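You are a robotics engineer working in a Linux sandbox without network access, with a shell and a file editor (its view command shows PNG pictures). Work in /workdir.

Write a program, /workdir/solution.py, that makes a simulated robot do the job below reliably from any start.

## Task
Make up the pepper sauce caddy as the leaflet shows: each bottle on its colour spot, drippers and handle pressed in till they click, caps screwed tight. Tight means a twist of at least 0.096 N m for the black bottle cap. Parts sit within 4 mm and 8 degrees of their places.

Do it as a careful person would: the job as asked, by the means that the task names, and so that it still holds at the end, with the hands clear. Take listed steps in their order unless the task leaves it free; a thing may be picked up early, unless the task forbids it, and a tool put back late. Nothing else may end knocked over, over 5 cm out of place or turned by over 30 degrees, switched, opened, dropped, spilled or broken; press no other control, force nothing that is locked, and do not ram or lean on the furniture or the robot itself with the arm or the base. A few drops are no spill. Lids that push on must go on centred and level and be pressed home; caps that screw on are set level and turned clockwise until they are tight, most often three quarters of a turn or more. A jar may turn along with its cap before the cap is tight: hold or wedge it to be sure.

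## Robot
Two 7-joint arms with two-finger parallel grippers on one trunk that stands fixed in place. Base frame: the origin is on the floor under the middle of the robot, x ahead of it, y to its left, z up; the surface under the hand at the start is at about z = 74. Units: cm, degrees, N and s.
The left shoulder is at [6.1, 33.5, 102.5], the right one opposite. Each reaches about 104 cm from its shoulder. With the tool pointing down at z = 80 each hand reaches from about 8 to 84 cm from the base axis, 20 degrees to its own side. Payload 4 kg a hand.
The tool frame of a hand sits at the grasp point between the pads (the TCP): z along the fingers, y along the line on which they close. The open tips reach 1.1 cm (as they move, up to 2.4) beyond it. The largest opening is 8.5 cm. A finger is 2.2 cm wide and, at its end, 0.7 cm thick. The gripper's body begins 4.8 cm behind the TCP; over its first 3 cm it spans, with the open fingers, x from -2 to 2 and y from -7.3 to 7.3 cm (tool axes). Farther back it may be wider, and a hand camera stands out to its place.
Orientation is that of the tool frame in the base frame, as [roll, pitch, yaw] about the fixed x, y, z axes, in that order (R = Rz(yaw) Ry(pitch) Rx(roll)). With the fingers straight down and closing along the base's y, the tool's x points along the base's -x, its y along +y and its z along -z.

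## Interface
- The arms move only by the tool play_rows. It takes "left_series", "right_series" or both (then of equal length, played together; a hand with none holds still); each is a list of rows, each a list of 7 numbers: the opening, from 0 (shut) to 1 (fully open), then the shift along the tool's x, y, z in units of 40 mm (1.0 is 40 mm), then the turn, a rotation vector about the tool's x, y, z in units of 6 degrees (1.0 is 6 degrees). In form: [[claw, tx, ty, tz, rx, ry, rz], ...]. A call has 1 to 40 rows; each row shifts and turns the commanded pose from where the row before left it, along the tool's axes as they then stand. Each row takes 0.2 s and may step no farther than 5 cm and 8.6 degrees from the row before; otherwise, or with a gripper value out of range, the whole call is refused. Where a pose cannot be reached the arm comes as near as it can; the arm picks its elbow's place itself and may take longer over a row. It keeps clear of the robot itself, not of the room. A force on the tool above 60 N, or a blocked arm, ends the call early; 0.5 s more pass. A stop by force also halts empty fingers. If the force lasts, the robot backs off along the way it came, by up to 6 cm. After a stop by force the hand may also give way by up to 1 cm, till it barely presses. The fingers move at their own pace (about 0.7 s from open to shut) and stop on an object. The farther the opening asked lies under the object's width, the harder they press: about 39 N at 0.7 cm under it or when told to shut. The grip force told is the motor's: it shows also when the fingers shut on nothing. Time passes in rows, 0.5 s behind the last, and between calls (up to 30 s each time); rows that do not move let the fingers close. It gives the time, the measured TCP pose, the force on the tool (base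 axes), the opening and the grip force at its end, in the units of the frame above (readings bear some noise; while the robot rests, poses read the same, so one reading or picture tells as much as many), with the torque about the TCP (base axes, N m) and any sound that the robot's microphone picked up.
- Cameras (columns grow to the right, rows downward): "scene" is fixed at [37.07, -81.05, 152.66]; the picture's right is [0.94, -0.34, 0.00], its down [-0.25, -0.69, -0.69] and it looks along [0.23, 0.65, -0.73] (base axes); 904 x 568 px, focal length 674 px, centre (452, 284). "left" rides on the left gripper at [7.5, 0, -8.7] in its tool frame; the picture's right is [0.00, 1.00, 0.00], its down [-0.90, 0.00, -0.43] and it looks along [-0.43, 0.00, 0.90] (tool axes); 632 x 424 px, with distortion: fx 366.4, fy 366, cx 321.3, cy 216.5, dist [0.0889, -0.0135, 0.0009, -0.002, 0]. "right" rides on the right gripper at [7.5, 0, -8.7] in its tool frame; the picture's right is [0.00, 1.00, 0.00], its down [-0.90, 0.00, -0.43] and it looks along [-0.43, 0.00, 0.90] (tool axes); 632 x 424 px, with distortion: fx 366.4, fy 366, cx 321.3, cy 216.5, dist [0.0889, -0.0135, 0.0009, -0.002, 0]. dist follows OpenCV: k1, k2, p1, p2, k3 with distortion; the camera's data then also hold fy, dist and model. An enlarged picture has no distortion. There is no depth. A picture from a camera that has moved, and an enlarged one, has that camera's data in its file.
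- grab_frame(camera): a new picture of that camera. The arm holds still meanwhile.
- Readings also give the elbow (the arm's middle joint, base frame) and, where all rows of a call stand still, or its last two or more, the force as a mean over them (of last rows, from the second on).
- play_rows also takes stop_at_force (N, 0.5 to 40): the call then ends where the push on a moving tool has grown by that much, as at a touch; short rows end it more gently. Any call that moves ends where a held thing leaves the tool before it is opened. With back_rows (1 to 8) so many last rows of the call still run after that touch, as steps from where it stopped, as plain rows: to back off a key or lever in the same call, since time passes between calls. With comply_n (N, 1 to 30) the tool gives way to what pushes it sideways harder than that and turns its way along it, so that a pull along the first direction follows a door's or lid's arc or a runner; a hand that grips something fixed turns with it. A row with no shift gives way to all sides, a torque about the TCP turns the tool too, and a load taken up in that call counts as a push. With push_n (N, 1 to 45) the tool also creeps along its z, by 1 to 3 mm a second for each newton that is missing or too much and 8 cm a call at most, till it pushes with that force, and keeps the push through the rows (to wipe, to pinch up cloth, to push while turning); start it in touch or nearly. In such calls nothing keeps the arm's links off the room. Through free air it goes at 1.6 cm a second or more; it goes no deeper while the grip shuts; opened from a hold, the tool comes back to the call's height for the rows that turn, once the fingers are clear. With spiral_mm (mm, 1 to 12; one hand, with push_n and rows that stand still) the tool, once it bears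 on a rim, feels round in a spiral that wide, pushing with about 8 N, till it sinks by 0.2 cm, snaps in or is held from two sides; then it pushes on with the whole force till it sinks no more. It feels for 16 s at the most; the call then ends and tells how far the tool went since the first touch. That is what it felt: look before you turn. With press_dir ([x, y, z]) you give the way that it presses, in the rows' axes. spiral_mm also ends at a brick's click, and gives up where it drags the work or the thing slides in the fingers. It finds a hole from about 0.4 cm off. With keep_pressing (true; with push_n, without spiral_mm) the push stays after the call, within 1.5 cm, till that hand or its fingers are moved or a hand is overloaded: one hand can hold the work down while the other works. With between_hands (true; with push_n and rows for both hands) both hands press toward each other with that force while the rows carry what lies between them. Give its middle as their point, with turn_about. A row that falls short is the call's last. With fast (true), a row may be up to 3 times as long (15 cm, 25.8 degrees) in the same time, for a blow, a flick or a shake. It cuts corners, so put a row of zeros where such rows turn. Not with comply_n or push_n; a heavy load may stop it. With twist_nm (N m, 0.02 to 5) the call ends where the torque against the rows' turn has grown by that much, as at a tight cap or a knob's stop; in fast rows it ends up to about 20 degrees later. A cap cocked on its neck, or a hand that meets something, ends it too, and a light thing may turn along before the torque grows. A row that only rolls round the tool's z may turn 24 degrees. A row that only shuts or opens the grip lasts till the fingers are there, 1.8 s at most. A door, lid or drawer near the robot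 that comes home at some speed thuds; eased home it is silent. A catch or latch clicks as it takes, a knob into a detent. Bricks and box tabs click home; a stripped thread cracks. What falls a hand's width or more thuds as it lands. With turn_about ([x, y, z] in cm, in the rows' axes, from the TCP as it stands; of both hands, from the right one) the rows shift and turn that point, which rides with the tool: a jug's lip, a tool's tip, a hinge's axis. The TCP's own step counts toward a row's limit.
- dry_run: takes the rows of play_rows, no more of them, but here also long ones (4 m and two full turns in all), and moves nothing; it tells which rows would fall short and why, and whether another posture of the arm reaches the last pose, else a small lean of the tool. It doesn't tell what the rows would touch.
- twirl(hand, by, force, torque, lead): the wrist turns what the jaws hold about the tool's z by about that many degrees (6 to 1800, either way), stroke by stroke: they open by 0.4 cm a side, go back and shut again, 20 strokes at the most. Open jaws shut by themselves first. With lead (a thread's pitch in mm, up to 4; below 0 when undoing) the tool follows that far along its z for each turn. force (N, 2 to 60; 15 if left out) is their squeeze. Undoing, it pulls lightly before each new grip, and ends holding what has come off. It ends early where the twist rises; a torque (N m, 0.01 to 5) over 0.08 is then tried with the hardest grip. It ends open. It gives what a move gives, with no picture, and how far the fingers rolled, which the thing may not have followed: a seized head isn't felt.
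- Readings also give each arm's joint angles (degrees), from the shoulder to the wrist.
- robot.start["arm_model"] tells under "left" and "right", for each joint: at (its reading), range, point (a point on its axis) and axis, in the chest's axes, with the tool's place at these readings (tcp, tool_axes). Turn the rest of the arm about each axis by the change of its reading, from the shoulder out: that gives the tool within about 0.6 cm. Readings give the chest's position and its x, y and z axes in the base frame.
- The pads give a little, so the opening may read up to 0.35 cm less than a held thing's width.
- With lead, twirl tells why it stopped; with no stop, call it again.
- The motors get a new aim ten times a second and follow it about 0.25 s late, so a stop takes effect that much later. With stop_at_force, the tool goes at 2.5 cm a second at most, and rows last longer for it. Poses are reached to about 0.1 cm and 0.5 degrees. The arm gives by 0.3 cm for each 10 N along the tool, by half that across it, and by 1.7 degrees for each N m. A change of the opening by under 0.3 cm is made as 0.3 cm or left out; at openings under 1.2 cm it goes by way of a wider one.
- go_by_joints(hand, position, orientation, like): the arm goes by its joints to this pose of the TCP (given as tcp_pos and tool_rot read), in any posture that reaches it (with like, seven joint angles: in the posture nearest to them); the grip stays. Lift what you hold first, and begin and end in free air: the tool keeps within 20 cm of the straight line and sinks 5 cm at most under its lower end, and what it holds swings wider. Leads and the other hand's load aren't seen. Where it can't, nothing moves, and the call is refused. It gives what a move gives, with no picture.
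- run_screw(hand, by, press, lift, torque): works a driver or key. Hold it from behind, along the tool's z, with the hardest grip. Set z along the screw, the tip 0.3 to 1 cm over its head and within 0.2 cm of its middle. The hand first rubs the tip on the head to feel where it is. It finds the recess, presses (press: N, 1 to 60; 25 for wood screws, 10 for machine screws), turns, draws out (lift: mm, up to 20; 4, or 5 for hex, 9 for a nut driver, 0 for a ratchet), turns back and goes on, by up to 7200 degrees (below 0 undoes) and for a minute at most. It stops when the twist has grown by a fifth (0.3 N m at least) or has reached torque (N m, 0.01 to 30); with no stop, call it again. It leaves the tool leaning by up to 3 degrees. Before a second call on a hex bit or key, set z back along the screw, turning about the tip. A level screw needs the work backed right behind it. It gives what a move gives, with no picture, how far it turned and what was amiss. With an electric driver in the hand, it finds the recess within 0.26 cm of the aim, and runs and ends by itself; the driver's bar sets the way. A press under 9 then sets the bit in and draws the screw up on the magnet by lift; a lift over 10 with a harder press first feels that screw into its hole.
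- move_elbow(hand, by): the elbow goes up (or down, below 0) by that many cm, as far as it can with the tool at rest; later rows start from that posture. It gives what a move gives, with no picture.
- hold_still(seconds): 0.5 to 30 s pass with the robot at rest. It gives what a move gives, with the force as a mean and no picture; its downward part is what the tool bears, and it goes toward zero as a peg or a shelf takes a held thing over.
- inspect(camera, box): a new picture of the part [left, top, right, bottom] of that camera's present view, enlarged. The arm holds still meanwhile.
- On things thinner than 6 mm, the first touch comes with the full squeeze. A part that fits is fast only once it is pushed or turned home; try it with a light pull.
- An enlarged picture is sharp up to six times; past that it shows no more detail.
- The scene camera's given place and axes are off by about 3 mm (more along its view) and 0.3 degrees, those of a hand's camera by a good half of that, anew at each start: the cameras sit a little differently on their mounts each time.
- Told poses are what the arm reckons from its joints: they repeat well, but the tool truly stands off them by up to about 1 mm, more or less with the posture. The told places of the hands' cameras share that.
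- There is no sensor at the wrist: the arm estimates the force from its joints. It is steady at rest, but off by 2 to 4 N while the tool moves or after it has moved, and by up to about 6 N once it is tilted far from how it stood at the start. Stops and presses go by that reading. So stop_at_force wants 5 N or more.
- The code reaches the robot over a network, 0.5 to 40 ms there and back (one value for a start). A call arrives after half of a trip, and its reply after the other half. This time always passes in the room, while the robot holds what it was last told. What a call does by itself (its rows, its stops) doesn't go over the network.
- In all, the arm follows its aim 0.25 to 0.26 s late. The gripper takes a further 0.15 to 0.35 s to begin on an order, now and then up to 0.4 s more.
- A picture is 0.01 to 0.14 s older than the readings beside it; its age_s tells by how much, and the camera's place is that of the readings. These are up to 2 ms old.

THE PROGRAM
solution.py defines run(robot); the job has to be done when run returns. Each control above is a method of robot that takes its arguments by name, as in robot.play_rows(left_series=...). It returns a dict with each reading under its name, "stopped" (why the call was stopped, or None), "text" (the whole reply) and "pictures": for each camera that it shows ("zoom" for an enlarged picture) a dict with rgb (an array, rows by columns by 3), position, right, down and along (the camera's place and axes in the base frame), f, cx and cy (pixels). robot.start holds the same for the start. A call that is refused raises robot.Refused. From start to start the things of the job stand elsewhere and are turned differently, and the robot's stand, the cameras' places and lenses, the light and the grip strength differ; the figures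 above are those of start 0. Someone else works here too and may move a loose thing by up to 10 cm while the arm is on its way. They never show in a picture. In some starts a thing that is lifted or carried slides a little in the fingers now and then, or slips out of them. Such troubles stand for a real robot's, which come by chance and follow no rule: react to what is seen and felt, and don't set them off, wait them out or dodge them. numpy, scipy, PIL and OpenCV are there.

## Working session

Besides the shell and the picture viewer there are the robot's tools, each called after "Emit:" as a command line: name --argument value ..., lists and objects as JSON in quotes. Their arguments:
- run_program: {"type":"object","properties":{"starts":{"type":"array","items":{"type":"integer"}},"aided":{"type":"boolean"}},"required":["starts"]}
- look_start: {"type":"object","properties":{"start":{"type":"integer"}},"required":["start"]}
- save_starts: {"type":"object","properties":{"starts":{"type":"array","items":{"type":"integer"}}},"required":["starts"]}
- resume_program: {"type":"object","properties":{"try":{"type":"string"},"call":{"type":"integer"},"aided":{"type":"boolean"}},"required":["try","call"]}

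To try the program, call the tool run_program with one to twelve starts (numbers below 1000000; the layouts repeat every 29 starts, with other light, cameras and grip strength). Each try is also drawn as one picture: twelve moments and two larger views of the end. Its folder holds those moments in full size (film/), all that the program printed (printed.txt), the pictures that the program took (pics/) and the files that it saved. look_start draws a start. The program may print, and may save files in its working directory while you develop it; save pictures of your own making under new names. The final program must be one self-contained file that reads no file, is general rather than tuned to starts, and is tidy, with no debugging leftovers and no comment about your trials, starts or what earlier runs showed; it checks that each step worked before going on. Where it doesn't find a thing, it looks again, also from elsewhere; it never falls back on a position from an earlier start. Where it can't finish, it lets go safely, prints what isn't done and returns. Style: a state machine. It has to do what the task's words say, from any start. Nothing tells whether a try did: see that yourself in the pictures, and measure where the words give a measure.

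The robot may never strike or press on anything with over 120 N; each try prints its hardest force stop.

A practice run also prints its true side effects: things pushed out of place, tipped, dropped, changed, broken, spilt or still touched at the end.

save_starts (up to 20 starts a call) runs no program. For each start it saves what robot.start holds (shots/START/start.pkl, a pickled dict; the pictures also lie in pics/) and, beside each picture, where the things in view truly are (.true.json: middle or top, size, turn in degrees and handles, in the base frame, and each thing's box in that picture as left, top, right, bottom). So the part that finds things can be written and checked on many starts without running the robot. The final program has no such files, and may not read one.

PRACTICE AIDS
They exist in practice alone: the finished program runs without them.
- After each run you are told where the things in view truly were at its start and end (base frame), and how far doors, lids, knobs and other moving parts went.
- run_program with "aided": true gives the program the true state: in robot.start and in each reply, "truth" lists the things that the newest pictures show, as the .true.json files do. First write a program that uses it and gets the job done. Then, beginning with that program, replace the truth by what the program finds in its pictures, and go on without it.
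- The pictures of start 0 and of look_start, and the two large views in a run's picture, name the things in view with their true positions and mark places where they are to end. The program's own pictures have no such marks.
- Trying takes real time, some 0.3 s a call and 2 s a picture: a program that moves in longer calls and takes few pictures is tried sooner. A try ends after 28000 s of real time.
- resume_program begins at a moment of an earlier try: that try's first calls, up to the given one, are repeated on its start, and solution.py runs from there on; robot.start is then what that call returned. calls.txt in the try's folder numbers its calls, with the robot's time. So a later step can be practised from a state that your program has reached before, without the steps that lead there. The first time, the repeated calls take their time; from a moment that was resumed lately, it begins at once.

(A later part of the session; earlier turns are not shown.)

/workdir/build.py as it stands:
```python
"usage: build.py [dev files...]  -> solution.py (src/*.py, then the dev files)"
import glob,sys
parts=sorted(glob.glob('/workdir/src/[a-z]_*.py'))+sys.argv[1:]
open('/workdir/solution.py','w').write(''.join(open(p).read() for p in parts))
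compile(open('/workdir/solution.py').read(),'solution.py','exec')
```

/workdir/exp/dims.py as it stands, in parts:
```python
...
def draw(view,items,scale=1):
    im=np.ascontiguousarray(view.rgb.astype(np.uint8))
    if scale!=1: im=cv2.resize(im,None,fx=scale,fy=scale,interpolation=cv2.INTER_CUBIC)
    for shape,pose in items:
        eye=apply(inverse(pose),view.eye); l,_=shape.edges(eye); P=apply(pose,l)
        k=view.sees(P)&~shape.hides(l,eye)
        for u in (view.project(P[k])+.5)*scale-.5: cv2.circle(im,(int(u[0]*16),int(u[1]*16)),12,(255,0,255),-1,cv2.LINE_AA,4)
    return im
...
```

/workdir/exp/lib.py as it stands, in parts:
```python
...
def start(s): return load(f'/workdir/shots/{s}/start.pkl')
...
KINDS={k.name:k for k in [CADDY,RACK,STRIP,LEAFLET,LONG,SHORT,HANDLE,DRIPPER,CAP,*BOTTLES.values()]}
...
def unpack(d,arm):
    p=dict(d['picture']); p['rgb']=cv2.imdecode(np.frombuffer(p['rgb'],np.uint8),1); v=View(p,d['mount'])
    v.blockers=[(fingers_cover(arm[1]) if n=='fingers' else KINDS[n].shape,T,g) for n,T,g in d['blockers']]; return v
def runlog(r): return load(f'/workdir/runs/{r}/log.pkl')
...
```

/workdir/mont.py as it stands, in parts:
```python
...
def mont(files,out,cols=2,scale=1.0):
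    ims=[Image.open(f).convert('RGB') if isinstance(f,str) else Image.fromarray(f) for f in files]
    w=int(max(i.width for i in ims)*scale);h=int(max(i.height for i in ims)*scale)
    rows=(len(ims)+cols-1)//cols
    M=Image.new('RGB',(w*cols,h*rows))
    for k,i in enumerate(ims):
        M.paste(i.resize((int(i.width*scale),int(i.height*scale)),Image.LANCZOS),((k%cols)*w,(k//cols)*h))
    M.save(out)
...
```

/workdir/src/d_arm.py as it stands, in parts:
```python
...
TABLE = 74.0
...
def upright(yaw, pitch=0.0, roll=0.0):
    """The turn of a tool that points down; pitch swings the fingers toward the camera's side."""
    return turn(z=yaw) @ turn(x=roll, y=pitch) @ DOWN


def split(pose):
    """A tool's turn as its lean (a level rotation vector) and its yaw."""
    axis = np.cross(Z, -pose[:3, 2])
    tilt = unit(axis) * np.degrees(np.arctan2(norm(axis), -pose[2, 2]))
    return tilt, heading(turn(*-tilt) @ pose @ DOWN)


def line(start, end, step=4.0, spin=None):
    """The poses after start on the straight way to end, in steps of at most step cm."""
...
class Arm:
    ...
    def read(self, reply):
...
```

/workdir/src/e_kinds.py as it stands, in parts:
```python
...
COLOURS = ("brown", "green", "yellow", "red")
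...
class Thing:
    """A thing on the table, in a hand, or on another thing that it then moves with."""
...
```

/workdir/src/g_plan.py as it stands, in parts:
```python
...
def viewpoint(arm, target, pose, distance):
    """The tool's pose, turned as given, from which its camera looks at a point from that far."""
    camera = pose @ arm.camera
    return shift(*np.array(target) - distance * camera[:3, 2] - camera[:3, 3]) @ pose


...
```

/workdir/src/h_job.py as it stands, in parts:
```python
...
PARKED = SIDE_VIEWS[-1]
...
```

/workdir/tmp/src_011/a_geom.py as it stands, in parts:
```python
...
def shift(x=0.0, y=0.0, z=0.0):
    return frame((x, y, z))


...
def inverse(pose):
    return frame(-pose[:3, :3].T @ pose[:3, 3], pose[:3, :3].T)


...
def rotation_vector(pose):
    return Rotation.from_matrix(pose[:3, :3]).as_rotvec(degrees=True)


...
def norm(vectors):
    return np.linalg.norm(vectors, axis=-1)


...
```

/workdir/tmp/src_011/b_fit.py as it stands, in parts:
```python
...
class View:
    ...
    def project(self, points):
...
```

```bash
cd /workdir && cat exp/dev.py exp/drop.py exp/data.py exp/short.py exp/ed.py exp/lib.py exp/fake.py exp/caps.py sm.py lg.sh; ls runs shots; nproc; free -g
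```

```text
# ---------------- development logging only ----------------
import pickle, traceback, time
np.set_printoptions(precision=2, suppress=True, linewidth=200)
_L = dict(calls=0, clock=0, truth=[], fits=[], job=None, seen=set(), states=[])
_F = []
def log(*a):
    if not _F: _F.append(open("log.txt", "w"))
    print(f"[{_L['calls']} {_L['clock']:.0f}s]", *a, file=_F[0], flush=True)
_STD = ("clock", "left_", "right_", "chest", "left joints", "right joints")
_call = Arm.call
def call(self, control, **k):
    _L["calls"] += 1
    r = _call(self, control, **k)
    _L["clock"] = r.get("clock", _L["clock"])
    if "truth" in r: _L["truth"] = r["truth"]
    if _L["state"] == "tighten": _L.setdefault("tz", []).append(self.twist)
    if control not in ("inspect", "grab_frame"):
        extra = [l for l in r["text"].split("\n") if not l.startswith(_STD)]
        opts = {a: b for a, b in k.items() if "series" not in a and a not in ("hand", "press_dir", "position", "orientation", "like")}
        extra = [l for l in extra if not l.startswith("stopped in")]
        if extra or r["stopped"] or control != "play_rows" or ("push_n" in opts and _L["state"] != "tighten"):
            off = self.pose[:3, 3] - self.aim[:3, 3]
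            log("    ", control, opts, "off", off, "F", self.force, "T", np.array(r[self.side + "_ft_torque"]), "w", self.width, "|", r["stopped"], "|", " / ".join(extra)[:400])
    return r
Arm.call = call
_NAMES = {id(k.shape): k.name for k in [CADDY, RACK, STRIP, LEAFLET, LONG, SHORT, HANDLE, DRIPPER, CAP, *BOTTLES.values()]}
_View_init = View.__init__
def _vi(self, picture, mount=np.eye(4)):
    _View_init(self, picture, mount); self.picture, self.mount = picture, mount
View.__init__ = _vi
def _pack(v):
    p = dict(v.picture); p["rgb"] = cv2.imencode(".png", p["rgb"])[1].tobytes()
    return dict(picture=p, mount=v.mount, blockers=[(_NAMES.get(id(s), "fingers"), T, g) for s, T, g in v.blockers])
_look = Arm.look
def look(self, points=None):
    v = _look(self, points); v.arm = (self.pose, self.width); _L["view"] = v; return v
Arm.look = look
def _true_of(pose):
    best = None
    for t in _L["truth"]:
        d = np.array([t["centre"][0], t["centre"][1], t["foot_top_z"][0]]) - pose[:3, 3]
        if best is None or norm(d) < norm(best[0]): best = (d, t)
    return "" if best is None else f"true {best[1]['name'][:9]} d{best[0]} yaw{wrap(best[1]['yaw'] - heading(pose), 90):.0f} tilt{best[1]['tilt']}"
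def _true_mid(thing):
    t = min(_L["truth"], key=lambda t: norm(t["centre"] - thing.middle), default=None)
    return "" if t is None else f"true {t['name'][:9]} d{t['centre'] - thing.middle} tilt{t['tilt']}"
def _six(d): return np.concatenate([d[:3, 3], rotation_vector(d)])
def _keep(tag, thing, before, after, support):
    v = _L["view"]
    _L["fits"].append(dict(tag=tag, call=_L["calls"], state=_L["state"], kind=thing.kind.name, before=before, after=after, support=support, view=_pack(v), arm=v.arm, truth=_L["truth"]))
_sight = Job.sight
def sight(self, thing, *a, **k):
    before = thing.pose; r = _sight(self, thing, *a, **k)
    log(f"   #{len(_L['fits'])} see {thing.kind.name} sup {r[0]:.2f}", _six(inverse(before) @ r[1]), _true_of(r[1]))
    _keep("see", thing, before, r[1], r[0]); return r
Job.sight = sight
_sl = Job.sight_load
def sight_load(self, *a, **k):
    part = self.arm.held; before = part.local; r = _sl(self, *a, **k); T = self.arm.pose
    d = np.concatenate([r[1][:3, 3] - before[:3, 3], rotation_vector(r[1] @ inverse(before))])
    log(f"   #{len(_L['fits'])} load {part.kind.name} sup {r[0]:.2f}", d, _true_of(T @ r[1]))
    _keep("load", part, T @ before, T @ r[1], r[0]); return r
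Job.sight_load = sight_load
ONLY = None; SIDE_LOOK = False
class _Stop(Exception): pass
_Survey_init = Survey.__init__
def _si(self, views):
    _L.setdefault("surveys", []).append(dict(views=[(_pack(v), getattr(v, "arm", (None, 8.5))) for v in views], truth=_L["truth"], state=_snapshot(_L["job"]),
        lost=[_L["job"].things.index(t) for t in _L["job"].lost], call=_L["calls"]))
    _Survey_init(self, views)
Survey.__init__ = _si
def _wrap_state(name):
    f = getattr(Job, name)
    def g(self, *a):
        _L["state"] = name; c0 = _L["calls"]
        if name == "plan": _L["states"].append((c0, _snapshot(self)))
        if name == "recover": log("TROUBLE", *a)
        if name == "tighten":
            b = self.step.base.pose; g = lambda n: min([t for t in _L["truth"] if n in t["name"]] or [dict(yaw=0, centre=[0, 0, 0])], key=lambda t: norm(t["centre"][:2] - b[:2, 3]))
            log(f"before caddy {g('gift')['yaw']} bottle-caddy {wrap(g('sauce')['yaw'] - g('gift')['yaw'], 90)} cap-bottle {wrap(g('cap')['yaw'] - g('sauce')['yaw'])}")
        r = f(self, *a)
        note = ""
        if name == "survey" and ONLY: self.steps = [s for s in self.steps if ONLY(s)]
        if name == "search": note = "; ".join(f"found {t.kind.name} at {t.middle} up {t.pose[2, :3]} " + _true_mid(t) for t in self.lost)
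        if name == "tighten":
            b = self.step.base.pose; g = lambda n: min([t for t in _L["truth"] if n in t["name"]] or [dict(yaw=0, centre=[0, 0, 0])], key=lambda t: norm(t["centre"][:2] - b[:2, 3]))
            note = f"caddy {g('gift')['yaw']} bottle-caddy {wrap(g('sauce')['yaw'] - g('gift')['yaw'], 90)} cap-bottle {wrap(g('cap')['yaw'] - g('sauce')['yaw'])} z {g('cap')['centre'][2]} tz {_L.pop('tz', [])}"
        if name == "plan" and self.steps and self.grasp:
            note = f"== {self.step.name}: {self.grasp.arm.side} lean {lean(self.step.part.pose @ self.grasp.grip):.0f} at {self.step.part.pose[:2, 3]}" + ("" if self.step.base else f" -> {self.seat[:3, 3]} up {self.seat[2, :3]} lean {lean(self.seat @ self.grasp.grip):.0f}")
        if name in ("enter", "lower", "press") and self.steps and self.arm.held:
            note = f"left {_six(inverse(self.seat_pose()) @ self.step.part.pose)} misses {self.misses}"
        if name == "take": note = f"w {self.arm.width} F {self.arm.force}"
        if note or name in ("survey", "finish"): log(name, note)
        return r
    g.__name__ = name
    setattr(Job, name, g)
for _n in [n for n in "survey plan approach take carry aim enter lower miss press push_home screw run_down tighten back_off release check finish recover search lift_clear give_up".split() if hasattr(Job, n)]: _wrap_state(_n)
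_KINDS = {k.name: k for k in [CADDY, RACK, STRIP, LEAFLET, LONG, SHORT, HANDLE, DRIPPER, CAP, *BOTTLES.values()]}
class _P(pickle.Pickler):
    def persistent_id(self, o):
        if isinstance(o, Kind): return ("kind", o.name)
        if isinstance(o, Arm): return ("arm", o.side)
        if isinstance(o, type) and o.__name__ in ("Thing", "Step", "Grasp"): return ("class", o.__name__)
def _snapshot(job):
    idx = {id(t): i for i, t in enumerate(job.things)}
    conv = lambda v: ("thing", idx[id(v)]) if isinstance(v, Thing) else ("kind", v.name) if isinstance(v, Kind) else ("arm", v.side) if isinstance(v, Arm) else ("array", v.tolist()) if isinstance(v, np.ndarray) else ("plain", v)
    return dict(things=[{a: conv(b) for a, b in vars(t).items()} for t in job.things], steps=[{a: conv(b) for a, b in vars(s).items()} for s in job.steps],
                arm=job.arm.side, arms={a.side: (a.camera.tolist(), a.mount.tolist()) for a in job.arms})
_L["state"] = ""
def run(robot):
    job = _L["job"] = Job(robot); t0 = time.time()
    try:
        job.run()
    except Exception:
        log(traceback.format_exc()); print(traceback.format_exc()[-600:])
    finally:
        log("END real", round(time.time() - t0), "left", len(job.steps))
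        pickle.dump(dict(surveys=_L.get("surveys"), fits=_L["fits"], states=_L["states"]), open("log.pkl", "wb"))

# ---- development only: forced drops
_RNG = None
def DROP(job, step): return None
_carry = Job.carry
def carry(self):
    k = DROP(self, self.step)
    if k is None or getattr(self.step, "dropped", 0) or self.step.is_detour: return _carry(self)
    self.step.dropped = 1; arm = self.arm
    path = route(arm, self.tool_over_seat(self.hover_height(self.seat_pose())), self.obstacles())
    if k: arm.follow(path[:k])
    part = arm.held; arm.opening = arm.width + 0.7; arm.held = None
    arm.follow(path[k:k + 2] if k else [arm.aim] * 2)
    part.put(arm.pose @ part.local, None)
    log("FORCED DROP", k, "at", part.pose[:3, 3])
    raise Trouble(f"the {part.kind.name} was dropped")
Job.carry = carry
_init = Job.__init__
def _ji(self, robot):
    global _RNG, _SEED
    _SEED = int(robot.start["pictures"]["scene"]["rgb"][::7, ::7].sum() % 9973)
    _RNG = np.random.default_rng(_SEED); _init(self, robot)
Job.__init__ = _ji
ONLY = lambda s: s.kind not in (CADDY, DRIPPER, CAP) or "brown" in s.name
def DROP(job, step):
    if step.kind is LONG and _SEED % 2: return None
    return int(_RNG.choice([0, 0, 1, 2, 3] if step.kind in (LONG, SHORT, HANDLE) else [1, 2, 3, 4]))
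def relocate(self, lost, survey): pass
def resume(self):
    self.things.remove(self.step.part); step = self.steps.pop(0); self.troubles = 0
    if step.kind is LONG: self.steps.pop(0)
    return self.plan
Job.relocate, Job.resume = relocate, resume
ONLY = lambda s: s.kind in (CADDY, LONG, SHORT, HANDLE) or "brown" in s.name
SIDE_LOOK = True
def sub(f,a,b,n=1):
    s=open(f).read(); assert s.count(a)>=1,(f,a); open(f,'w').write(s.replace(a,b) if n==0 else s.replace(a,b,n))
def between(f,a,b,new):
    s=open(f).read(); i=s.index(a); j=s.index(b,i) if b else len(s); open(f,'w').write(s[:i]+new+s[j:])
A,B,C,D,K,F,G,J=['/workdir/src/'+n for n in 'a_geom.py b_fit.py c_shapes.py d_arm.py e_kinds.py f_find.py g_plan.py h_job.py'.split()]
DEV='/workdir/exp/dev.py'
import glob,json,pickle,sys
for _f in sorted(glob.glob('/workdir/src/[a-z]_*.py')): exec(compile(open(_f).read(),_f,'exec'))
exec(open('/workdir/exp/dims.py').read())
from PIL import Image
sys.path.insert(0,'/workdir')
from mont import mont
np.set_printoptions(precision=2,suppress=True,linewidth=170)
def start(s): return load(f'/workdir/shots/{s}/start.pkl')
def truth(s):
    th={}
    for c in ('scene','left','right'):
        for t in json.load(open(f'/workdir/shots/{s}/pics/000_{c}.true.json'))['things']: th[(t['name'],tuple(t['centre']))]=t
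    return list(th.values())
def survey_views(s):
    d=load(glob.glob(f'/workdir/runs/*_start{s}/survey.pkl')[0]); out=[]
    for p,m,T,w in d['views']:
        v=View(p,m); v.blockers.append((fingers_cover(w),T,0.15)); out.append(v)
    return out,list(d['truth'].values())
def tpose(t): return shift(t['centre'][0],t['centre'][1],t['foot_top_z'][0])@turn(z=t['yaw'])
SURV=[0,1,2,3,4,5,6,7,9,11,12,13]
KINDS={k.name:k for k in [CADDY,RACK,STRIP,LEAFLET,LONG,SHORT,HANDLE,DRIPPER,CAP,*BOTTLES.values()]}
NAME={'gift caddy':CADDY,'short dark divider':RACK,'dripper rack':STRIP,'white dripper':DRIPPER,'black bottle cap':CAP,**{c+' sauce bottle':BOTTLES[c] for c in COLOURS}}
def unpack(d,arm):
    p=dict(d['picture']); p['rgb']=cv2.imdecode(np.frombuffer(p['rgb'],np.uint8),1); v=View(p,d['mount'])
    v.blockers=[(fingers_cover(arm[1]) if n=='fingers' else KINDS[n].shape,T,g) for n,T,g in d['blockers']]; return v
def runlog(r): return load(f'/workdir/runs/{r}/log.pkl')
def show_fits(r,idx,out='/workdir/tmp/a.png',cols=3,scale=.85):
    L=runlog(r); ims=[]
    for i in idx:
        f=L['fits'][i]; v=unpack(f['view'],f['arm']); ims.append(draw(v,[(KINDS[f['kind']].shape,f['after'])]))
    mont(ims,out,cols,scale)
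"kinematic dry run of the planner on true layouts (no pictures, no physics)"
exec(open('/workdir/exp/lib.py').read())
import time
NAME={'gift caddy':CADDY,'short dark divider':RACK,'dripper rack':STRIP,'white dripper':DRIPPER,'black bottle cap':CAP,**{c+' sauce bottle':BOTTLES[c] for c in COLOURS}}
LEAF={0:(86,-21,16),1:(89,-17,-5),2:(88,-2,17),3:(83,-7,-12),4:(87,-6,6),5:(87,-14,-3),6:(86,-15,13),7:(79,-16,-6),9:(93,-8,-1),11:(83,-2,-15),12:(84,-4,-11),13:(90,6,3)}
class R: 
    class Refused(Exception): pass
ROWS=[0]
def follow(a,path,**o):
    ROWS[0]+=len(path)+2.5
    for p,q in zip([a.aim]+path,path):
        d=inverse(p)@q; assert norm(d[:3,3])<5 and norm(rotation_vector(d))<8.6,(norm(d[:3,3]),norm(rotation_vector(d)))
    tw=[a.posture(p) for p in path]
    if max(t[0] for t in tw)>a.reach+.6 or max(t[3] for t in tw)>113 or (max(abs(t[4]) for t in tw[2:]+[tw[-1]])>150 and ROWS[0]>130): print('   ! path',np.abs(tw).max(0))
    a.aim=a.pose=path[-1]; a.joints=[0,20,0,80,0,80,-a.roll_sense*a.posture(a.pose)[4]]
    a.clicks+=("push_n" in o); a.twist+=.1; a.stopped=None; a.width=a.opening if not a.held else a.held_width; return "twist_nm" not in o
Arm.follow=follow; Arm.unwind=lambda a,p:None; Arm.calibrate=lambda a:None; Arm.twist=0; Arm.look=lambda a,p=None:None; Arm.call=lambda *a,**k:None
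def so(a,w): a.opening=w; a.width=max(w,J.grasp.width)
Arm.set_opening=so
Job.sight=lambda j,t,s,p=None:(1,t.pose); Job.sight_load=lambda j,w=0:(1,j.arm.held.local)
class Survey:
    def __init__(s,v): pass
    def explain(s,t): pass
    def find(s,k):
        if k is LEAFLET: x,y,a=LEAF.get(S,(88,-10,0)); return shift(x,y,74)@turn(z=a)
        for t in TR:
            if NAME.get(t['name']) is k: TR.remove(t); p=tpose(t); p[2,3]=74; return p
        if k is STRIP: return shift(65,-37,74)@turn(z=90)
    def spots(s,c): return {k:np.array([a*2.7,b*2.7,.8]) for k,(a,b) in dict(green=(-1,1),brown=(1,1),red=(-1,-1),yellow=(1,-1)).items()}
op=Job.plan
def plan(j):
    t=time.time(); r=op(j)
    if j.steps:
        g=j.grasp; OUT.append(f"{j.step.kind.name[:3]}:{g.arm.side[0]}{lean(g.grip):.0f}/{g.strain():.1f}/{g.crowding(j.obstacles()):.1f}"+(f"({time.time()-t:.0f}s)" if time.time()-t>3 else '')+(f"->{j.seat[:2,3]}" if j.step.kind is CADDY else ''))
    return r
Job.plan=plan
for S in map(int,sys.argv[1:]):
    r=R(); r.start=start(S); TR=survey_views(S)[1] if S in SURV else truth(S); OUT=[]; ROWS[0]=0
    J=Job(r); t0=time.time(); J.run(); print(S,' '.join(OUT),f'rows {ROWS[0]*.2:.0f}s cpu {time.time()-t0:.0f}')
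"total turn of each cap on its bottle, from the truth"
exec(open('/workdir/exp/lib.py').read())
import os,re
rows=[]
for d in sorted(glob.glob(f'/workdir/runs/{sys.argv[1]}*')):
    r=os.path.basename(d); L=runlog(r); last=None; t=open(d+'/log.txt').read()
    blks=[b for b in re.split(r'\n(?=\[\d+ \d+s\] plan ==)',t) if 'rolled' in b]; k=0
    for f in L['fits']:
        if f['kind']!='cap' or not f['truth']: continue
        near=lambda n:min([t for t in f['truth'] if n in t['name']],key=lambda t:norm(np.array(t['centre'][:2])-f['after'][:2,3]))
        if f['tag']=='load': last=near('cap')['yaw']-near('sauce')['yaw']
        if f['state']=='check':
            end=near('cap')['yaw']-near('sauce')['yaw']; tot=720+wrap(last-end)
            b=blks[k]; k+=1; c0=float(re.findall(r'before caddy \S+ bottle-caddy \S+ cap-bottle (\S+)',b)[0])
            rows.append((tot,720+wrap(last-c0),float(re.findall(r'rolled: ([\d.]+)',b)[0]),re.findall(r'stopped in row (\d+) \(\w+ hand\): the torque',b),wrap(near('sauce')['yaw']-near('gift')['yaw'],90),r[4:]))
for x in sorted(rows): print(f'{x[0]:.0f} twirl {x[1]:.0f} r{x[2]:.0f}',','.join(x[3]),f'b{x[4]:.0f}',x[5][5:],end=' | ')
"compact per-step summary of runs: sm.py prefix"
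import sys,glob,re
for d in sorted(glob.glob(f'runs/{sys.argv[1]}*'),key=lambda s:(s[:8],int(s.split('start')[1].split('_')[0]))):
    out=[]; t=open(d+'/log.txt').read()
    for blk in re.split(r'\n(?=\[\d+ \d+s\] plan ==)',t)[1:]:
        m=re.match(r'.*plan == (\w+)(?: of the)? ?(\w*).*?: (\w)\w+ lean (\d+)',blk)
        sup=[float(x) for x in re.findall(r'sup (\d\.\d+)',blk)]
        ent=len(re.findall(r'\] enter left',blk)); rolled=re.findall(r'rolled: ([\d]+)',blk); pushes=len(re.findall('push_n',blk))
        s=f"{m[1][:3]}{m[3]}{m[4] if m[4]!='0' else ''}"+(f" x{ent}" if ent>1 else '')+(f" s{min(sup):.2f}".replace('0.','.') if sup and min(sup)<.55 else '')+(f" r{'+'.join(rolled)}" if rolled else '')+(f" p{pushes}" if pushes>1 else '')
        for tr in re.findall(r'TROUBLE (.*)',blk): s+=f" [{tr[:48]}]"
        out.append(s)
    print(d[5:],'|'.join(out),re.findall(r'END.*',t))
#!/bin/bash
# lg.sh run from to : compact log
sed -E 's/; the commanded pose (is now the measured one|now lies on the row.s line, as far along as the tool got)//g; s/play_rows //; s/stop_at_force/saf/; s/stopped in row ([0-9]+) \([a-z]+ hand\): the force on the tool changed by as much as was asked/STOP\1/g; s/\[ +/[/g; s/ +/ /g; s/-0\. /0 /g; s/ 0\. / 0 /g; s/ \| None \|//' runs/$1/log.txt | sed -n "${2:-1},${3:-\$}p" | cut -c1-${4:-260}
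runs:
002_start0
003_start0
004_start2
005_start2
005_start4
006_start0
006_start1
006_start11
006_start12
006_start13
006_start2
006_start3
006_start4
006_start5
006_start6
006_start7
006_start9
007_start0
007_start11
007_start13
007_start4
008_start0
008_start13
008_start4
009_start1
009_start13
009_start2
009_start3
009_start4
009_start5
009_start7
009_start9
010_start9
011_start0
011_start1
011_start10
011_start12
011_start14
011_start2
011_start3
011_start4
011_start5
011_start6
011_start7
011_start8
012_start3
013_start3
014_start29
014_start30
014_start31
014_start32
014_start33
014_start34
014_start35
014_start36
014_start38
014_start39

shots:
0
1
10
11
12
13
14
2
3
4
5
6
7
8
9
2
               total        used        free      shared  buff/cache   available
Mem:               3           0           3           0           0           3
Swap:              0           0           0
```

View /workdir/start0/pics/000_scene.png

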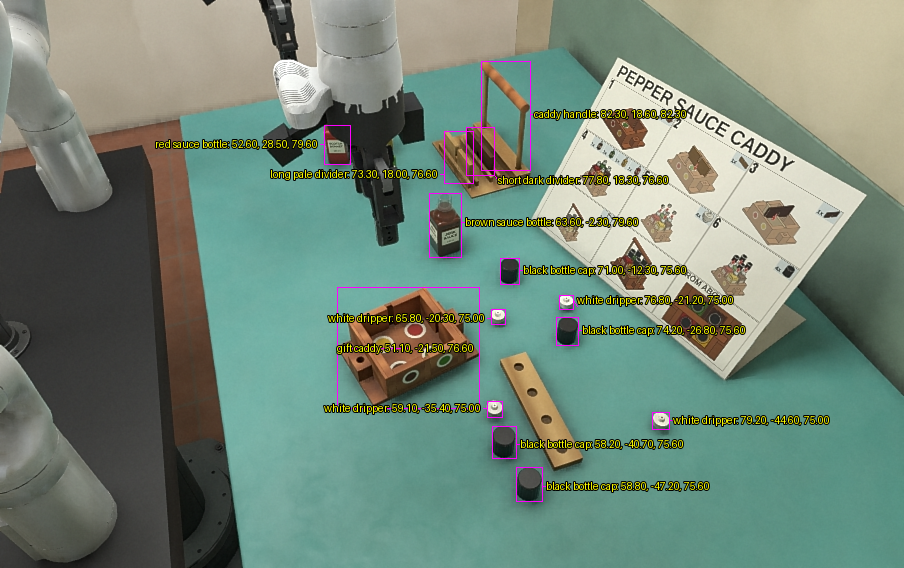

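```bash
cd /workdir && cat exp/dims.py mont.py; cat runs/014_start32/log.txt | cut -c1-220 | head -70; cat shots/0/pics/000_scene.true.json | head -c 1500
```

```text
"offline: fit dimensions + pose + camera mount together"
import pickle
from scipy.optimize import least_squares
def load(f): return pickle.load(open(f,'rb'))
def draw(view,items,scale=1):
    im=np.ascontiguousarray(view.rgb.astype(np.uint8))
    if scale!=1: im=cv2.resize(im,None,fx=scale,fy=scale,interpolation=cv2.INTER_CUBIC)
    for shape,pose in items:
        eye=apply(inverse(pose),view.eye); l,_=shape.edges(eye); P=apply(pose,l)
        k=view.sees(P)&~shape.hides(l,eye)
        for u in (view.project(P[k])+.5)*scale-.5: cv2.circle(im,(int(u[0]*16),int(u[1]*16)),12,(255,0,255),-1,cv2.LINE_AA,4)
    return im
class FixedShape(Shape):
    "same number of samples whatever the dimensions"
    counts=[]; k=0
    def _along(s,a,b):
        C=FixedShape.counts
        if FixedShape.k>=len(C): C.append(max(1,int(norm(b-a)/s.spacing)))
        n=C[FixedShape.k]; FixedShape.k+=1
        return a+np.outer((np.arange(n)+1)/(n+1),b-a)
    def ring(s,centre,radius,u=X,v=Y):
        an=np.linspace(0,2*np.pi,36,endpoint=False)[:,None]
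        s._add(centre+radius*(np.cos(an)*u+np.sin(an)*v),np.cos(an)*v-np.sin(an)*u)
def dimfit(views,build,dims,free,pose_fn,spans=(.3,.2,.12,.08,.08),mount=True,tol=.03,perview=0.0,sig={}):
    "build(d,cls)->shape ; pose_fn(d,i)->pose ; mount params m0..m5"
    d=dict(dims); FixedShape.counts=[]
    free=list(free)
    if mount:
        for i in range(6): d.setdefault(f'm{i}',0.); free.append(f'm{i}'); sig={**sig,f'm{i}':.25}
    if perview:
        for j in range(len(views)):
            for i in range(3): d.setdefault(f'v{j}_{i}',0.); free.append(f'v{j}_{i}'); sig={**sig,f'v{j}_{i}':perview}
    d0=dict(d)
    def mk(d): FixedShape.k=0; return build(d,FixedShape)
    def setv(d):
        for j,v in enumerate(views):
            if 'm0' in d: v.pose=shift(*[d.get(f'v{j}_{i}',0) for i in range(3)])@v.told@nudge([d[f'm{i}'] for i in range(6)])
    for span in spans:
        setv(d); sh=mk(d); obs=[]
        for j,v in enumerate(views):
            p=EdgeProbe(v,sh,pose_fn(d,j),max(span,.2))
            pull=p.strength*np.exp(-.5*(p.places/(span/2))**2); b=np.arange(p.count),pull.argmax(1)
            obs.append((p,p.places[b],np.sqrt(p.strength[b])*(pull[b]>.05)))
        def res(x):
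            e=dict(d); e.update(zip(free,x)); setv(e); sh=mk(e); out=[]
            for j,(v,(p,pl,w)) in enumerate(zip(views,obs)):
                T=pose_fn(e,j); l=sh.edges(apply(inverse(T),v.eye))[0][p.keep]
                out.append(w*(((v.project(apply(T,l))-p.pixels)*p.normal).sum(1)*p.pixel-pl)/tol)
            return np.concatenate(out+[[(e[k]-(0 if k[0] in 'mv' and k[1].isdigit() else d0[k]))/sig.get(k,1.) for k in free]])
        r=least_squares(res,[d[k] for k in free],loss='cauchy',f_scale=.7,max_nfev=12,diff_step=None)
        d.update(zip(free,r.x)); 
    setv(d); rr=res(r.x); sd=np.sqrt(np.diag(np.linalg.pinv(r.jac.T@r.jac)))
    print('n',len(rr),'med',round(np.median(np.abs(rr[rr!=0]))*tol,4),' '.join(f'{k}={d[k]:.3f}({s:.3f})' for k,s in zip(free,sd) if not (k[0]=='v' and k[1].isdigit())))
    return d,mk(d)
import sys
from PIL import Image
def mont(files,out,cols=2,scale=1.0):
    ims=[Image.open(f).convert('RGB') if isinstance(f,str) else Image.fromarray(f) for f in files]
    w=int(max(i.width for i in ims)*scale);h=int(max(i.height for i in ims)*scale)
    rows=(len(ims)+cols-1)//cols
    M=Image.new('RGB',(w*cols,h*rows))
    for k,i in enumerate(ims):
        M.paste(i.resize((int(i.width*scale),int(i.height*scale)),Image.LANCZOS),((k%cols)*w,(k//cols)*h))
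    M.save(out)
if __name__=='__main__':
    mont(sys.argv[4:],sys.argv[1],int(sys.argv[2]),float(sys.argv[3]))
[16 36s] survey 
[16 36s] plan == long divider: left lean 0 at [56.67 20.59]
[18 54s]    #0 see long divider sup 0.85 [ 0.26 -0.03  0.01 -0.98  0.    0.15] true long pale d[-0.09  0.24 -0.01] yaw-0 tilt0
[22 60s] take w 0.79 F [-0.7 -0.3 -1. ]
[24 63s]    #1 load long divider sup 0.85 [-0.16 -0.04 -0.01 -0.18 -0.18  0.05] true long pale d[-0.03  0.11  0.06] yaw0 tilt0
[25 63s]    #2 see caddy sup 0.84 [-0.16 -0.03 -0.05  0.    0.   -0.06] true gift cadd d[-0.02  0.14  0.05] yaw-1 tilt0
[31 70s]    #3 load long divider sup 0.92 [-0.02  0.   -0.01  0.21 -0.49 -0.1 ] true long pale d[-0.08  0.11 -0.  ] yaw-1 tilt1
[31 70s] enter left [-0.06  0.04  3.66  0.52  0.36 -0.01] misses 0
[32 74s] lower left [-0.    0.1   0.02  0.52  0.66 -0.01] misses 0
[35 77s]    #4 see long divider sup 0.91 [ 0.01  0.01  0.07 -0.67  0.45  0.09] true long pale d[ 0.08  0.06 -0.01] yaw-1 tilt0
[35 77s] plan == short divider: left lean 0 at [60.43 23.06]
[37 80s]    #5 see short divider sup 0.71 [ 0.25 -0.   -0.07 -0.13  0.    0.12] true short dar d[-0.07  0.15  0.07] yaw-0 tilt0
[41 90s] take w 0.79 F [ 0.4 -0.2  2.1]
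[42 91s] FORCED DROP 0 at [60.79 22.97 78.46]
[42 91s] TROUBLE the short divider was dropped
[52 112s] search found short divider at [60.1  22.51 80.49] up [-0.    0.38  0.93] true short dar d[ 0.2   0.89 -3.89] tilt0
[52 112s] plan == brown bottle: right lean 0 at [31.19 26.28]
[55 128s]    #6 see brown bottle sup 0.40 [ 0.05  0.12  0.   -0.    0.    5.83] true brown sau d[ 0.08  0.01 -0.  ] yaw14 tilt0
[55 128s] TROUBLE the brown bottle is not where it was
[61 139s]      play_rows {} off [-13.78   9.89  -3.25] F [ 0.5 -1.4  1.3] T [0.21 0.14 0.04] w 4.24 | None | right hand out of reach, approached as far as the arm can: row 2 (row 2: the arm would meet the other arm; shor
[61 139s] TROUBLE the right arm fell short by 17.3 cm and 120 degrees
[63 141s]      play_rows {} off [ 2.56 -4.19  3.12] F [ 1.8 -1.7  2.2] T [0.17 0.29 0.03] w 4.24 | None | right hand out of reach, approached as far as the arm can: row 3 (row 3: the arm would meet the other arm; short b
[63 141s] TROUBLE the right arm fell short by 5.8 cm and 180 degrees
[65 142s]      play_rows {} off [-15.23  60.62  -8.68] F [ 1.8 -1.6  2.2] T [0.17 0.3  0.04] w 4.24 | None | right hand out of reach, approached as far as the arm can: row 1 (row 1: the arm would meet the other arm; shor
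[65 142s] TROUBLE the right arm fell short by 63.1 cm and 15 degrees
[71 157s]      play_rows {} off [ 4.54  9.14 -1.33] F [ 1.3 -0.7  0.3] T [0.09 0.22 0.11] w 4.24 | None | right hand out of reach, approached as far as the arm can: row 2 (row 2: the arm would meet the other arm; short b
[71 157s] TROUBLE the right arm fell short by 10.3 cm and 60 degrees
[73 164s]      play_rows {} off [-0.11  0.02  2.37] F [ 1.6 -0.4  1.3] T [-0.04  0.44  0.  ] w 4.24 | None | right hand out of reach, approached as far as the arm can: row 24 (row 24: the arm would meet the other arm; sh
[74 165s]      play_rows {} off [-0.12  0.02  2.36] F [ 1.6 -0.4  1.4] T [-0.02  0.44  0.01] w 4.24 | None | right hand out of reach, approached as far as the arm can: row 1 (row 1: the arm would meet the other arm; shor
[75 166s]      play_rows {} off [-0.12  0.02  2.36] F [ 1.6 -0.4  1.3] T [-0.03  0.41 -0.01] w 4.24 | None | right hand out of reach, approached as far as the arm can: row 1 (row 1: the arm would meet the other arm; shor
[75 166s] TROUBLE the right arm fell short by 2.4 cm and 2 degrees
[93 210s] search found brown bottle at [31.19 26.28 79.6 ] up [0. 0. 1.] true brown sau d[0.01 0.12 0.  ] tilt0
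[93 210s] Traceback (most recent call last):
  File "solution.py", line 1897, in run
    job.run()
    ~~~~~~~^^
  File "solution.py", line 1247, in run
    state = state()
  File "solution.py", line 1860, in g
    if name == "plan": _L["states"].append((c0, _snapshot(self)))
                                                ~~~~~~~~~^^^^^^
  File "solution.py", line 1891, in _snapshot
    return dict(things=[{a: conv(b) for a, b in vars(t).items()} for t in job.things], steps=[{a: conv(b) for a, b in vars(s).items()} for s in job.steps],
                                                                                                  ~~~~^^^
  File "solution.py", line 1890, in <lambda>
    conv = lambda v: ("thing", idx[id(v)]) if isinstance(v, Thing) else ("kind", v.name) if isinstance(v, Kind) else ("arm", v.side) if isinstance(v, Arm) else ("array", v.tolist()) if isinstance(v, np.ndarray) else ("pl
                               ~~~^^^^^^^
KeyError: 140018517110336

[93 210s] END real 318 left 6
{"time_s": 0.0, "things": [{"name": "gift caddy", "centre": [51.1, -21.5, 76.6], "size": [17.2, 11.9, 5.2], "yaw": -168.0, "tilt": 0, "foot_top_z": [74.0, 79.2], "box": [337, 287, 479, 408]}, {"name": "long pale divider", "centre": [73.3, 18.0, 76.6], "size": [11.8, 0.8, 4.4], "yaw": -86.0, "tilt": 0, "foot_top_z": [74.4, 78.8], "box": [444, 131, 473, 183]}, {"name": "short dark divider", "centre": [77.8, 18.3, 76.6], "size": [10.7, 0.8, 4.4], "yaw": -86.0, "tilt": 0, "foot_top_z": [74.4, 78.8], "box": [466, 127, 494, 175]}, {"name": "red sauce bottle", "centre": [52.6, 28.5, 79.6], "size": [4.2, 4.2, 11.2], "yaw": -19.0, "tilt": 0, "foot_top_z": [74.0, 85.2], "box": [324, 125, 350, 164]}, {"name": "yellow sauce bottle", "centre": [60.7, 28.6, 79.6], "size": [4.2, 4.2, 11.2],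 "yaw": 17.0, "tilt": 0, "foot_top_z": [74.0, 85.2]}, {"name": "green sauce bottle", "centre": [58.2, 16.8, 79.6], "size": [4.2, 4.2, 11.2], "yaw": -74.0, "tilt": 0, "foot_top_z": [74.0, 85.2]}, {"name": "brown sauce bottle", "centre": [63.6, -2.3, 79.6], "size": [4.2, 4.2, 11.2], "yaw": 6.0, "tilt": 0, "foot_top_z": [74.0, 85.2], "box": [429, 193, 461, 257]}, {"name": "white dripper", "centre": [79.2, -44.6, 75.0], "size": [2.1, 2.1, 2.0], "yaw": 40.0, "tilt": 0, "foot_top_z": [74.0, 76.0], "box": [652, 412, 669, 429]}, {"name": "black bottle cap", "centre": [74.2, -26.8, 75.6], "size": [3.0, 3.0, 3.2], "yaw": 90.0, "tilt": 0, "foot_top_z": [74.0, 77.2], "box": [556, 317, 578, 345]}, {"name": "white drip
```

```bash
cd /workdir && cat > exp/t_dry.py <<'E'

def run(robot):
    arm = Arm(robot, "right")
    def rows(path):
        steps = [inverse(a) @ b for a, b in zip([arm.aim] + path, path)]
        return [[float(v) for v in (1, *s[:3, 3] / 4, *rotation_vector(s) / 6)] for s in steps]
    def show(tag, r): print(tag, {k: v for k, v in r.items() if k not in ("text", "pictures") and not k.startswith(("left", "right", "chest"))}, "TEXT:", " / ".join(l for l in r["text"].split("\n") if not l.startswith(("clock", "left_", "right_", "chest", "left joints", "right joints")))[:700])
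    show("ok", robot.dry_run(right_series=rows(line(arm.aim, shift(x=8) @ arm.aim))))
    show("other", robot.dry_run(right_series=rows(line(arm.aim, shift(y=32) @ arm.aim))))
    show("far", robot.dry_run(right_series=rows(line(arm.aim, shift(x=45, y=-20) @ arm.aim))))
    r = robot.play_rows(right_series=rows(line(arm.aim, shift(y=28) @ arm.aim))); show("play", r); print(r["right_tcp_pos"])
    r = robot.hold_still(seconds=0.5); print(r["right_tcp_pos"])
    r = robot.play_rows(right_series=[[1, 0, -1, 0, 0, 0, 0]]); show("back", r); print(r["right_tcp_pos"])
    r = robot.play_rows(right_series=[[1, 0, -1, 0, 0, 0, 0]], stop_at_force=10); show("back", r); print(r["right_tcp_pos"])
E
python3 build.py exp/t_dry.py
```

```text
(no output)
```

Emit:
run_program --starts '[0]' --aided true

```text
start 0: the program ran to its end; ended at 6 s after 7 calls; force stops 0; side effects: none; picture: runs/015_start0/film.png
truly, at the start (base frame, cm): gift caddy middle [51.1, -21.5, 76.6], turned -168.0 degrees; long pale divider middle [73.3, 18.0, 76.6], turned -86.0 degrees; short dark divider middle [77.8, 18.3, 76.6], turned -86.0 degrees; red sauce bottle middle [52.6, 28.5, 79.6], turned -19.0 degrees; yellow sauce bottle middle [60.7, 28.6, 79.6], turned 17.0 degrees; green sauce bottle middle [58.2, 16.8, 79.6], turned -74.0 degrees; brown sauce bottle middle [63.6, -2.3, 79.6], turned 6.0 degrees; white dripper middle [79.2, -44.6, 75.0], turned 40.0 degrees; black bottle cap middle [74.2, -26.8, 75.6], turned 90.0 degrees; white dripper middle [65.8, -20.3, 75.0], turned -119.0 degrees; black bottle cap middle [58.2, -40.7, 75.6], turned 31.0 degrees; white dripper middle [76.8, -21.2, 75.0], turned -129.0 degrees; black bottle cap middle [58.8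, -47.2, 75.6], turned -39.0 degrees; white dripper middle [59.1, -35.4, 75.0], turned -75.0 degrees; black bottle cap middle [71.0, -12.3, 75.6], turned 70.0 degrees; caddy handle middle [82.3, 18.6, 82.3], turned -86.0 degrees
truly, at the end (base frame, cm): gift caddy middle [51.1, -21.5, 76.6], turned -168.0 degrees; long pale divider middle [73.3, 18.0, 76.6], turned -86.0 degrees; short dark divider middle [77.8, 18.3, 76.6], turned -86.0 degrees; red sauce bottle middle [52.6, 28.5, 79.6], turned -19.0 degrees; yellow sauce bottle middle [60.7, 28.6, 79.6], turned 17.0 degrees; green sauce bottle middle [58.2, 16.8, 79.6], turned -74.0 degrees; brown sauce bottle middle [63.6, -2.3, 79.6], turned 6.0 degrees; white dripper middle [79.2, -44.6, 75.0], turned 40.0 degrees; black bottle cap middle [74.2, -26.8, 75.6], turned 90.0 degrees; white dripper middle [65.8, -20.3, 75.0], turned -119.0 degrees; black bottle cap middle [58.2, -40.7, 75.6], turned 31.0 degrees; white dripper middle [76.8, -21.2, 75.0], turned -129.0 degrees; black bottle cap middle [58.8, -47.2, 75.6], turned -39.0 degrees; white dripper middle [59.1, -35.4, 75.0], turned -75.0 degrees; black bottle cap middle [71.0, -12.3, 75.6], turned 70.0 degrees; caddy handle middle [82.3, 18.6, 82.3], turned -86.0 degrees
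.0, 'tilt': 0, 'foot_top_z': [74.0, 77.2]}, {'name': 'caddy handle', 'centre': [82.3, 18.6, 82.3], 'size': [16.2, 1.8, 15.9], 'yaw': -86.0, 'tilt': 0, 'foot_top_z': [74.4, 90.3]}]} TEXT: 
[47.72, -2.34, 106.16]
back {'stopped': None, 'clock': 6.2, 'truth': [{'name': 'gift caddy', 'centre': [51.1, -21.5, 76.6], 'size': [17.2, 11.9, 5.2], 'yaw': -168.0, 'tilt': 0, 'foot_top_z': [74.0, 79.2]}, {'name': 'long pale divider', 'centre': [73.3, 18.0, 76.6], 'size': [11.8, 0.8, 4.4], 'yaw': -86.0, 'tilt': 0, 'foot_top_z': [74.4, 78.8]}, {'name': 'short dark divider', 'centre': [77.8, 18.3, 76.6], 'size': [10.7, 0.8, 4.4], 'yaw': -86.0, 'tilt': 0, 'foot_top_z': [74.4, 78.8]}, {'name': 'red sauce bottle', 'centre': [52.6, 28.5, 79.6], 'size': [4.2, 4.2, 11.2], 'yaw': -19.0, 'tilt': 0, 'foot_top_z': [74.0, 85.2]}, {'name': 'yellow sauce bottle', 'centre': [60.7, 28.6, 79.6], 'size': [4.2, 4.2, 11.2], 'yaw': 17.0, 'tilt': 0, 'foot_top_z': [74.0, 85.2]}, {'name': 'green sauce bottle', 'centre': [58.2, 16.8, 79.6], 'size': [4.2, 4.2, 11.2], 'yaw': -74.0, 'tilt': 0, 'foot_top_z': [74.0, 85.2]}, {'name': 'brown sauce bottle', 'centre': [63.6, -2.3, 79.6], 'size': [4.2, 4.2, 11.2], 'yaw': 6.0, 'tilt': 0, 'foot_top_z': [74.0, 85.2]}, {'name': 'white dripper', 'centre': [79.2, -44.6, 75.0], 'size': [2.1, 2.1, 2.0], 'yaw': 40.0, 'tilt': 0, 'foot_top_z': [74.0, 76.0]}, {'name': 'black bottle cap', 'centre': [74.2, -26.8, 75.6], 'size': [3.0, 3.0, 3.2], 'yaw': 90.0, 'tilt': 0, 'foot_top_z': [74.0, 77.2]}, {'name': 'white dripper', 'centre': [65.8, -20.3, 75.0], 'size': [2.1, 2.1, 2.0], 'yaw': -119.0, 'tilt': 0, 'foot_top_z': [74.0, 76.0]}, {'name': 'black bottle cap', 'centre': [58.2, -40.7, 75.6], 'size': [3.0, 3.0, 3.2], 'yaw': 31.0, 'tilt': 0, 'foot_top_z': [74.0, 77.2]}, {'name': 'white dripper',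 'centre': [76.8, -21.2, 75.0], 'size': [2.1, 2.1, 2.0], 'yaw': -129.0, 'tilt': 0, 'foot_top_z': [74.0, 76.0]}, {'name': 'black bottle cap', 'centre': [58.8, -47.2, 75.6], 'size': [3.0, 3.0, 3.2], 'yaw': -39.0, 'tilt': 0, 'foot_top_z': [74.0, 77.2]}, {'name': 'white dripper', 'centre': [59.1, -35.4, 75.0], 'size': [2.1, 2.1, 2.0], 'yaw': -75.0, 'tilt': 0, 'foot_top_z': [74.0, 76.0]}, {'name': 'black bottle cap', 'centre': [71.0, -12.3, 75.6], 'size': [3.0, 3.0, 3.2], 'yaw': 70.0, 'tilt': 0, 'foot_top_z': [74.0, 77.2]}, {'name': 'caddy handle', 'centre': [82.3, 18.6, 82.3], 'size': [16.2, 1.8, 15.9], 'yaw': -86.0, 'tilt': 0, 'foot_top_z': [74.4, 90.3]}]} TEXT: 
[47.76, -6.27, 106.15]
```

```bash
cd /workdir && sed -E "s/'truth': \[.*\]\}\]//" runs/015_start0/printed.txt | cut -c1-900
```

```text
ok {'stopped': None, 'every row is in reach': '', } TEXT: every row is in reach
other {'stopped': None, } TEXT: right hand would fall short: row 7, 8 (row 7: the arm would meet the other arm; short by 0.4 cm and 0.0 degrees; no clear posture reaches the last pose from here; it does with the tool turned by [11.0, 11.0, 0.0] degrees about the base axes)
far {'stopped': None, } TEXT: right hand would fall short: row 7, 8, 9, 10, 11, 12, 13 (row 7: joint 7 at its end (1 is at the shoulder); short by 1.8 cm and 0.0 degrees; no clear posture reaches the last pose from here)
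play {'stopped': None, 'clock': 2.2, } TEXT: right hand out of reach, approached as far as the arm can: row 7 (row 7: the arm would meet the other arm; short by 0.4 cm and 0.0 degrees)
[47.74, 1.73, 106.11]
[47.76, 1.68, 106.15]
back {'stopped': None, 'clock': 4.0, } TEXT: 
[47.72, -2.34, 106.16]
back {'stopped': None, 'clock': 6.2, } TEXT: 
[47.76, -6.27, 106.15]
```

```bash
cd /workdir && grep -h "out of reach" runs/011*/log.txt runs/009*/log.txt | sed -E 's/.*out of reach, approached as far as the arm can: //' | cut -c1-170 | sort | uniq -c | sort -rn | head -30; python3 - <<'E'
exec(open('/workdir/exp/lib.py').read())
class R: pass
r=R(); r.start=start(0); a=Arm(r,'left')
x,y,yaw,pitch,d=PARKED
p=viewpoint(a,(x,y,TABLE),upright(yaw,pitch),d); print(p[:3,3],(p@a.camera)[:3,3], a.reach,a.upper,a.fore,a.hand,a.shoulder)
E
```

```text
[ 48.44  49.8  103.24] [ 45.79  56.94 111.93] 72.22814356698036 42.08246439280561 31.445679174174757 30.95008077534208 [  6.07  33.54 102.49]
```

```bash
cd /workdir && cat > exp/t_fall.py <<'E'
exec(open('/workdir/exp/lib.py').read())
import os
def cases(prefix):
    for d in sorted(glob.glob(f'/workdir/runs/{prefix}*')):
        L=runlog(os.path.basename(d))
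        for i,s in enumerate(L['surveys'] or []):
            if s['lost']: yield os.path.basename(d),i,s
def things_of(s):
    ts=[Thing(KINDS[t['kind'][1]],np.array(t['local'][1])) for t in s['state']['things']]
    for t,d in zip(ts,s['state']['things']):
        if d['carrier'][0]=='thing': t.carrier=ts[d['carrier'][1]]
    return ts
TN={'long divider':'long pale','short divider':'short dark','handle':'caddy handle','cap':'black','dripper':'white',**{c+' bottle':c for c in COLOURS},'caddy':'gift'}
def true_of(s,t):
    c=[x for x in s['truth'] if x['name'].startswith(TN[t.kind.name])]
    return min(c,key=lambda x:norm(x['centre']-t.middle),default=None)
def crop(v,p,items=(),half=75,scale=2):
    im=draw(v,items,scale); u=(v.project(np.array(p,float))*scale).astype(int); h=half*scale
    im=np.pad(im,((h,h),(h,h),(0,0))); u=np.clip(u,0,np.array(im.shape[1::-1])-2*h)
    return im[u[1]:u[1]+2*h,u[0]:u[0]+2*h]
E
python3 - <<'E'
exec(open('/workdir/exp/t_fall.py').read())
ims=[]
for r,i,s in cases('014'):
    ts=things_of(s); t=ts[s['lost'][-1]]; tr=true_of(s,t)
    print(r,i,t.kind.name,t.middle,tr and (tr['centre'],tr['yaw'],tr['tilt'],tr['foot_top_z']),len(s['views']))
    if 'divider' in t.kind.name and r[-2:] in ('30','31','36','39'):
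        ims+=[crop(unpack(*v),tr['centre']) for v in s['views'][:4]]
mont(ims,'/workdir/tmp/a.png',4,1)
E
```

```text
014_start29 1 long divider [73.25 18.04 79.6 ] ([73.2, 18.0, 76.6], -86.0, 0, [74.4, 78.8]) 4
014_start29 2 brown bottle [63.67 -2.13 88.43] ([70.7, -7.9, 76.7], 51.0, 90, [73.7, 79.7]) 4
014_start30 1 short divider [67.24 13.68 88.53] ([60.3, 19.6, 75.2], -90.0, 114, [74.0, 76.5]) 4
014_start30 2 brown bottle [52.93  1.11 88.3 ] ([59.3, 11.6, 76.1], 8.0, 90, [74.0, 78.2]) 4
014_start31 1 long divider [63.29 26.68 89.87] ([60.5, 26.1, 75.3], -96.0, 114, [74.0, 76.5]) 4
014_start31 2 brown bottle [55.73 44.58 90.64] ([56.0, 44.8, 79.6], -106.0, 0, [74.0, 85.2]) 4
014_start32 1 short divider [60.1  22.51 80.49] ([60.3, 23.4, 76.6], -57.0, 0, [74.4, 78.8]) 4
014_start32 2 brown bottle [31.19 26.28 79.6 ] ([31.2, 26.4, 79.6], -105.0, 0, [74.0, 85.2]) 8
014_start33 1 long divider [73.1  31.51 79.61] ([73.0, 31.5, 76.6], -104.0, 0, [74.4, 78.8]) 4
014_start33 2 brown bottle [47.86 32.07 91.79] ([57.0, 34.2, 76.1], -81.0, 90, [74.0, 78.2]) 4
014_start34 1 long divider [75.16 23.24 89.88] ([73.1, 23.1, 75.5], -78.0, 121, [74.0, 77.0]) 4
014_start34 2 brown bottle [50.08  6.21 82.63] ([50.1, 6.4, 79.6], 172.0, 0, [74.0, 85.2]) 4
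014_start35 1 long divider [63.58 24.71 88.48] ([64.4, 27.7, 76.6], -118.0, 0, [74.4, 78.8]) 4
014_start35 2 brown bottle [51.56 24.98 93.33] ([56.7, 32.6, 76.7], 146.0, 90, [73.7, 79.7]) 4
014_start36 1 long divider [54.   29.48 88.4 ] ([52.0, 30.0, 75.5], -99.0, 123, [74.0, 77.1]) 4
014_start36 2 brown bottle [62.88 -3.7  88.31] ([64.5, -4.6, 79.6], -65.0, 0, [74.0, 85.2]) 4
014_start38 1 long divider [63.34 11.98 79.6 ] ([63.3, 12.0, 76.6], -53.0, 0, [74.4, 78.8]) 4
014_start38 2 brown bottle [44.93 41.2  91.79] ([42.5, 50.2, 76.1], -27.0, 90, [74.0, 78.2]) 4
014_start39 1 short divider [75.96 20.17 88.76] ([82.3, 22.1, 76.8], -131.0, 90, [76.4, 77.2]) 4
014_start39 2 brown bottle [61.25 29.87 91.86] ([61.2, 30.0, 79.6], 0.0, 0, [74.0, 85.2]) 4
```

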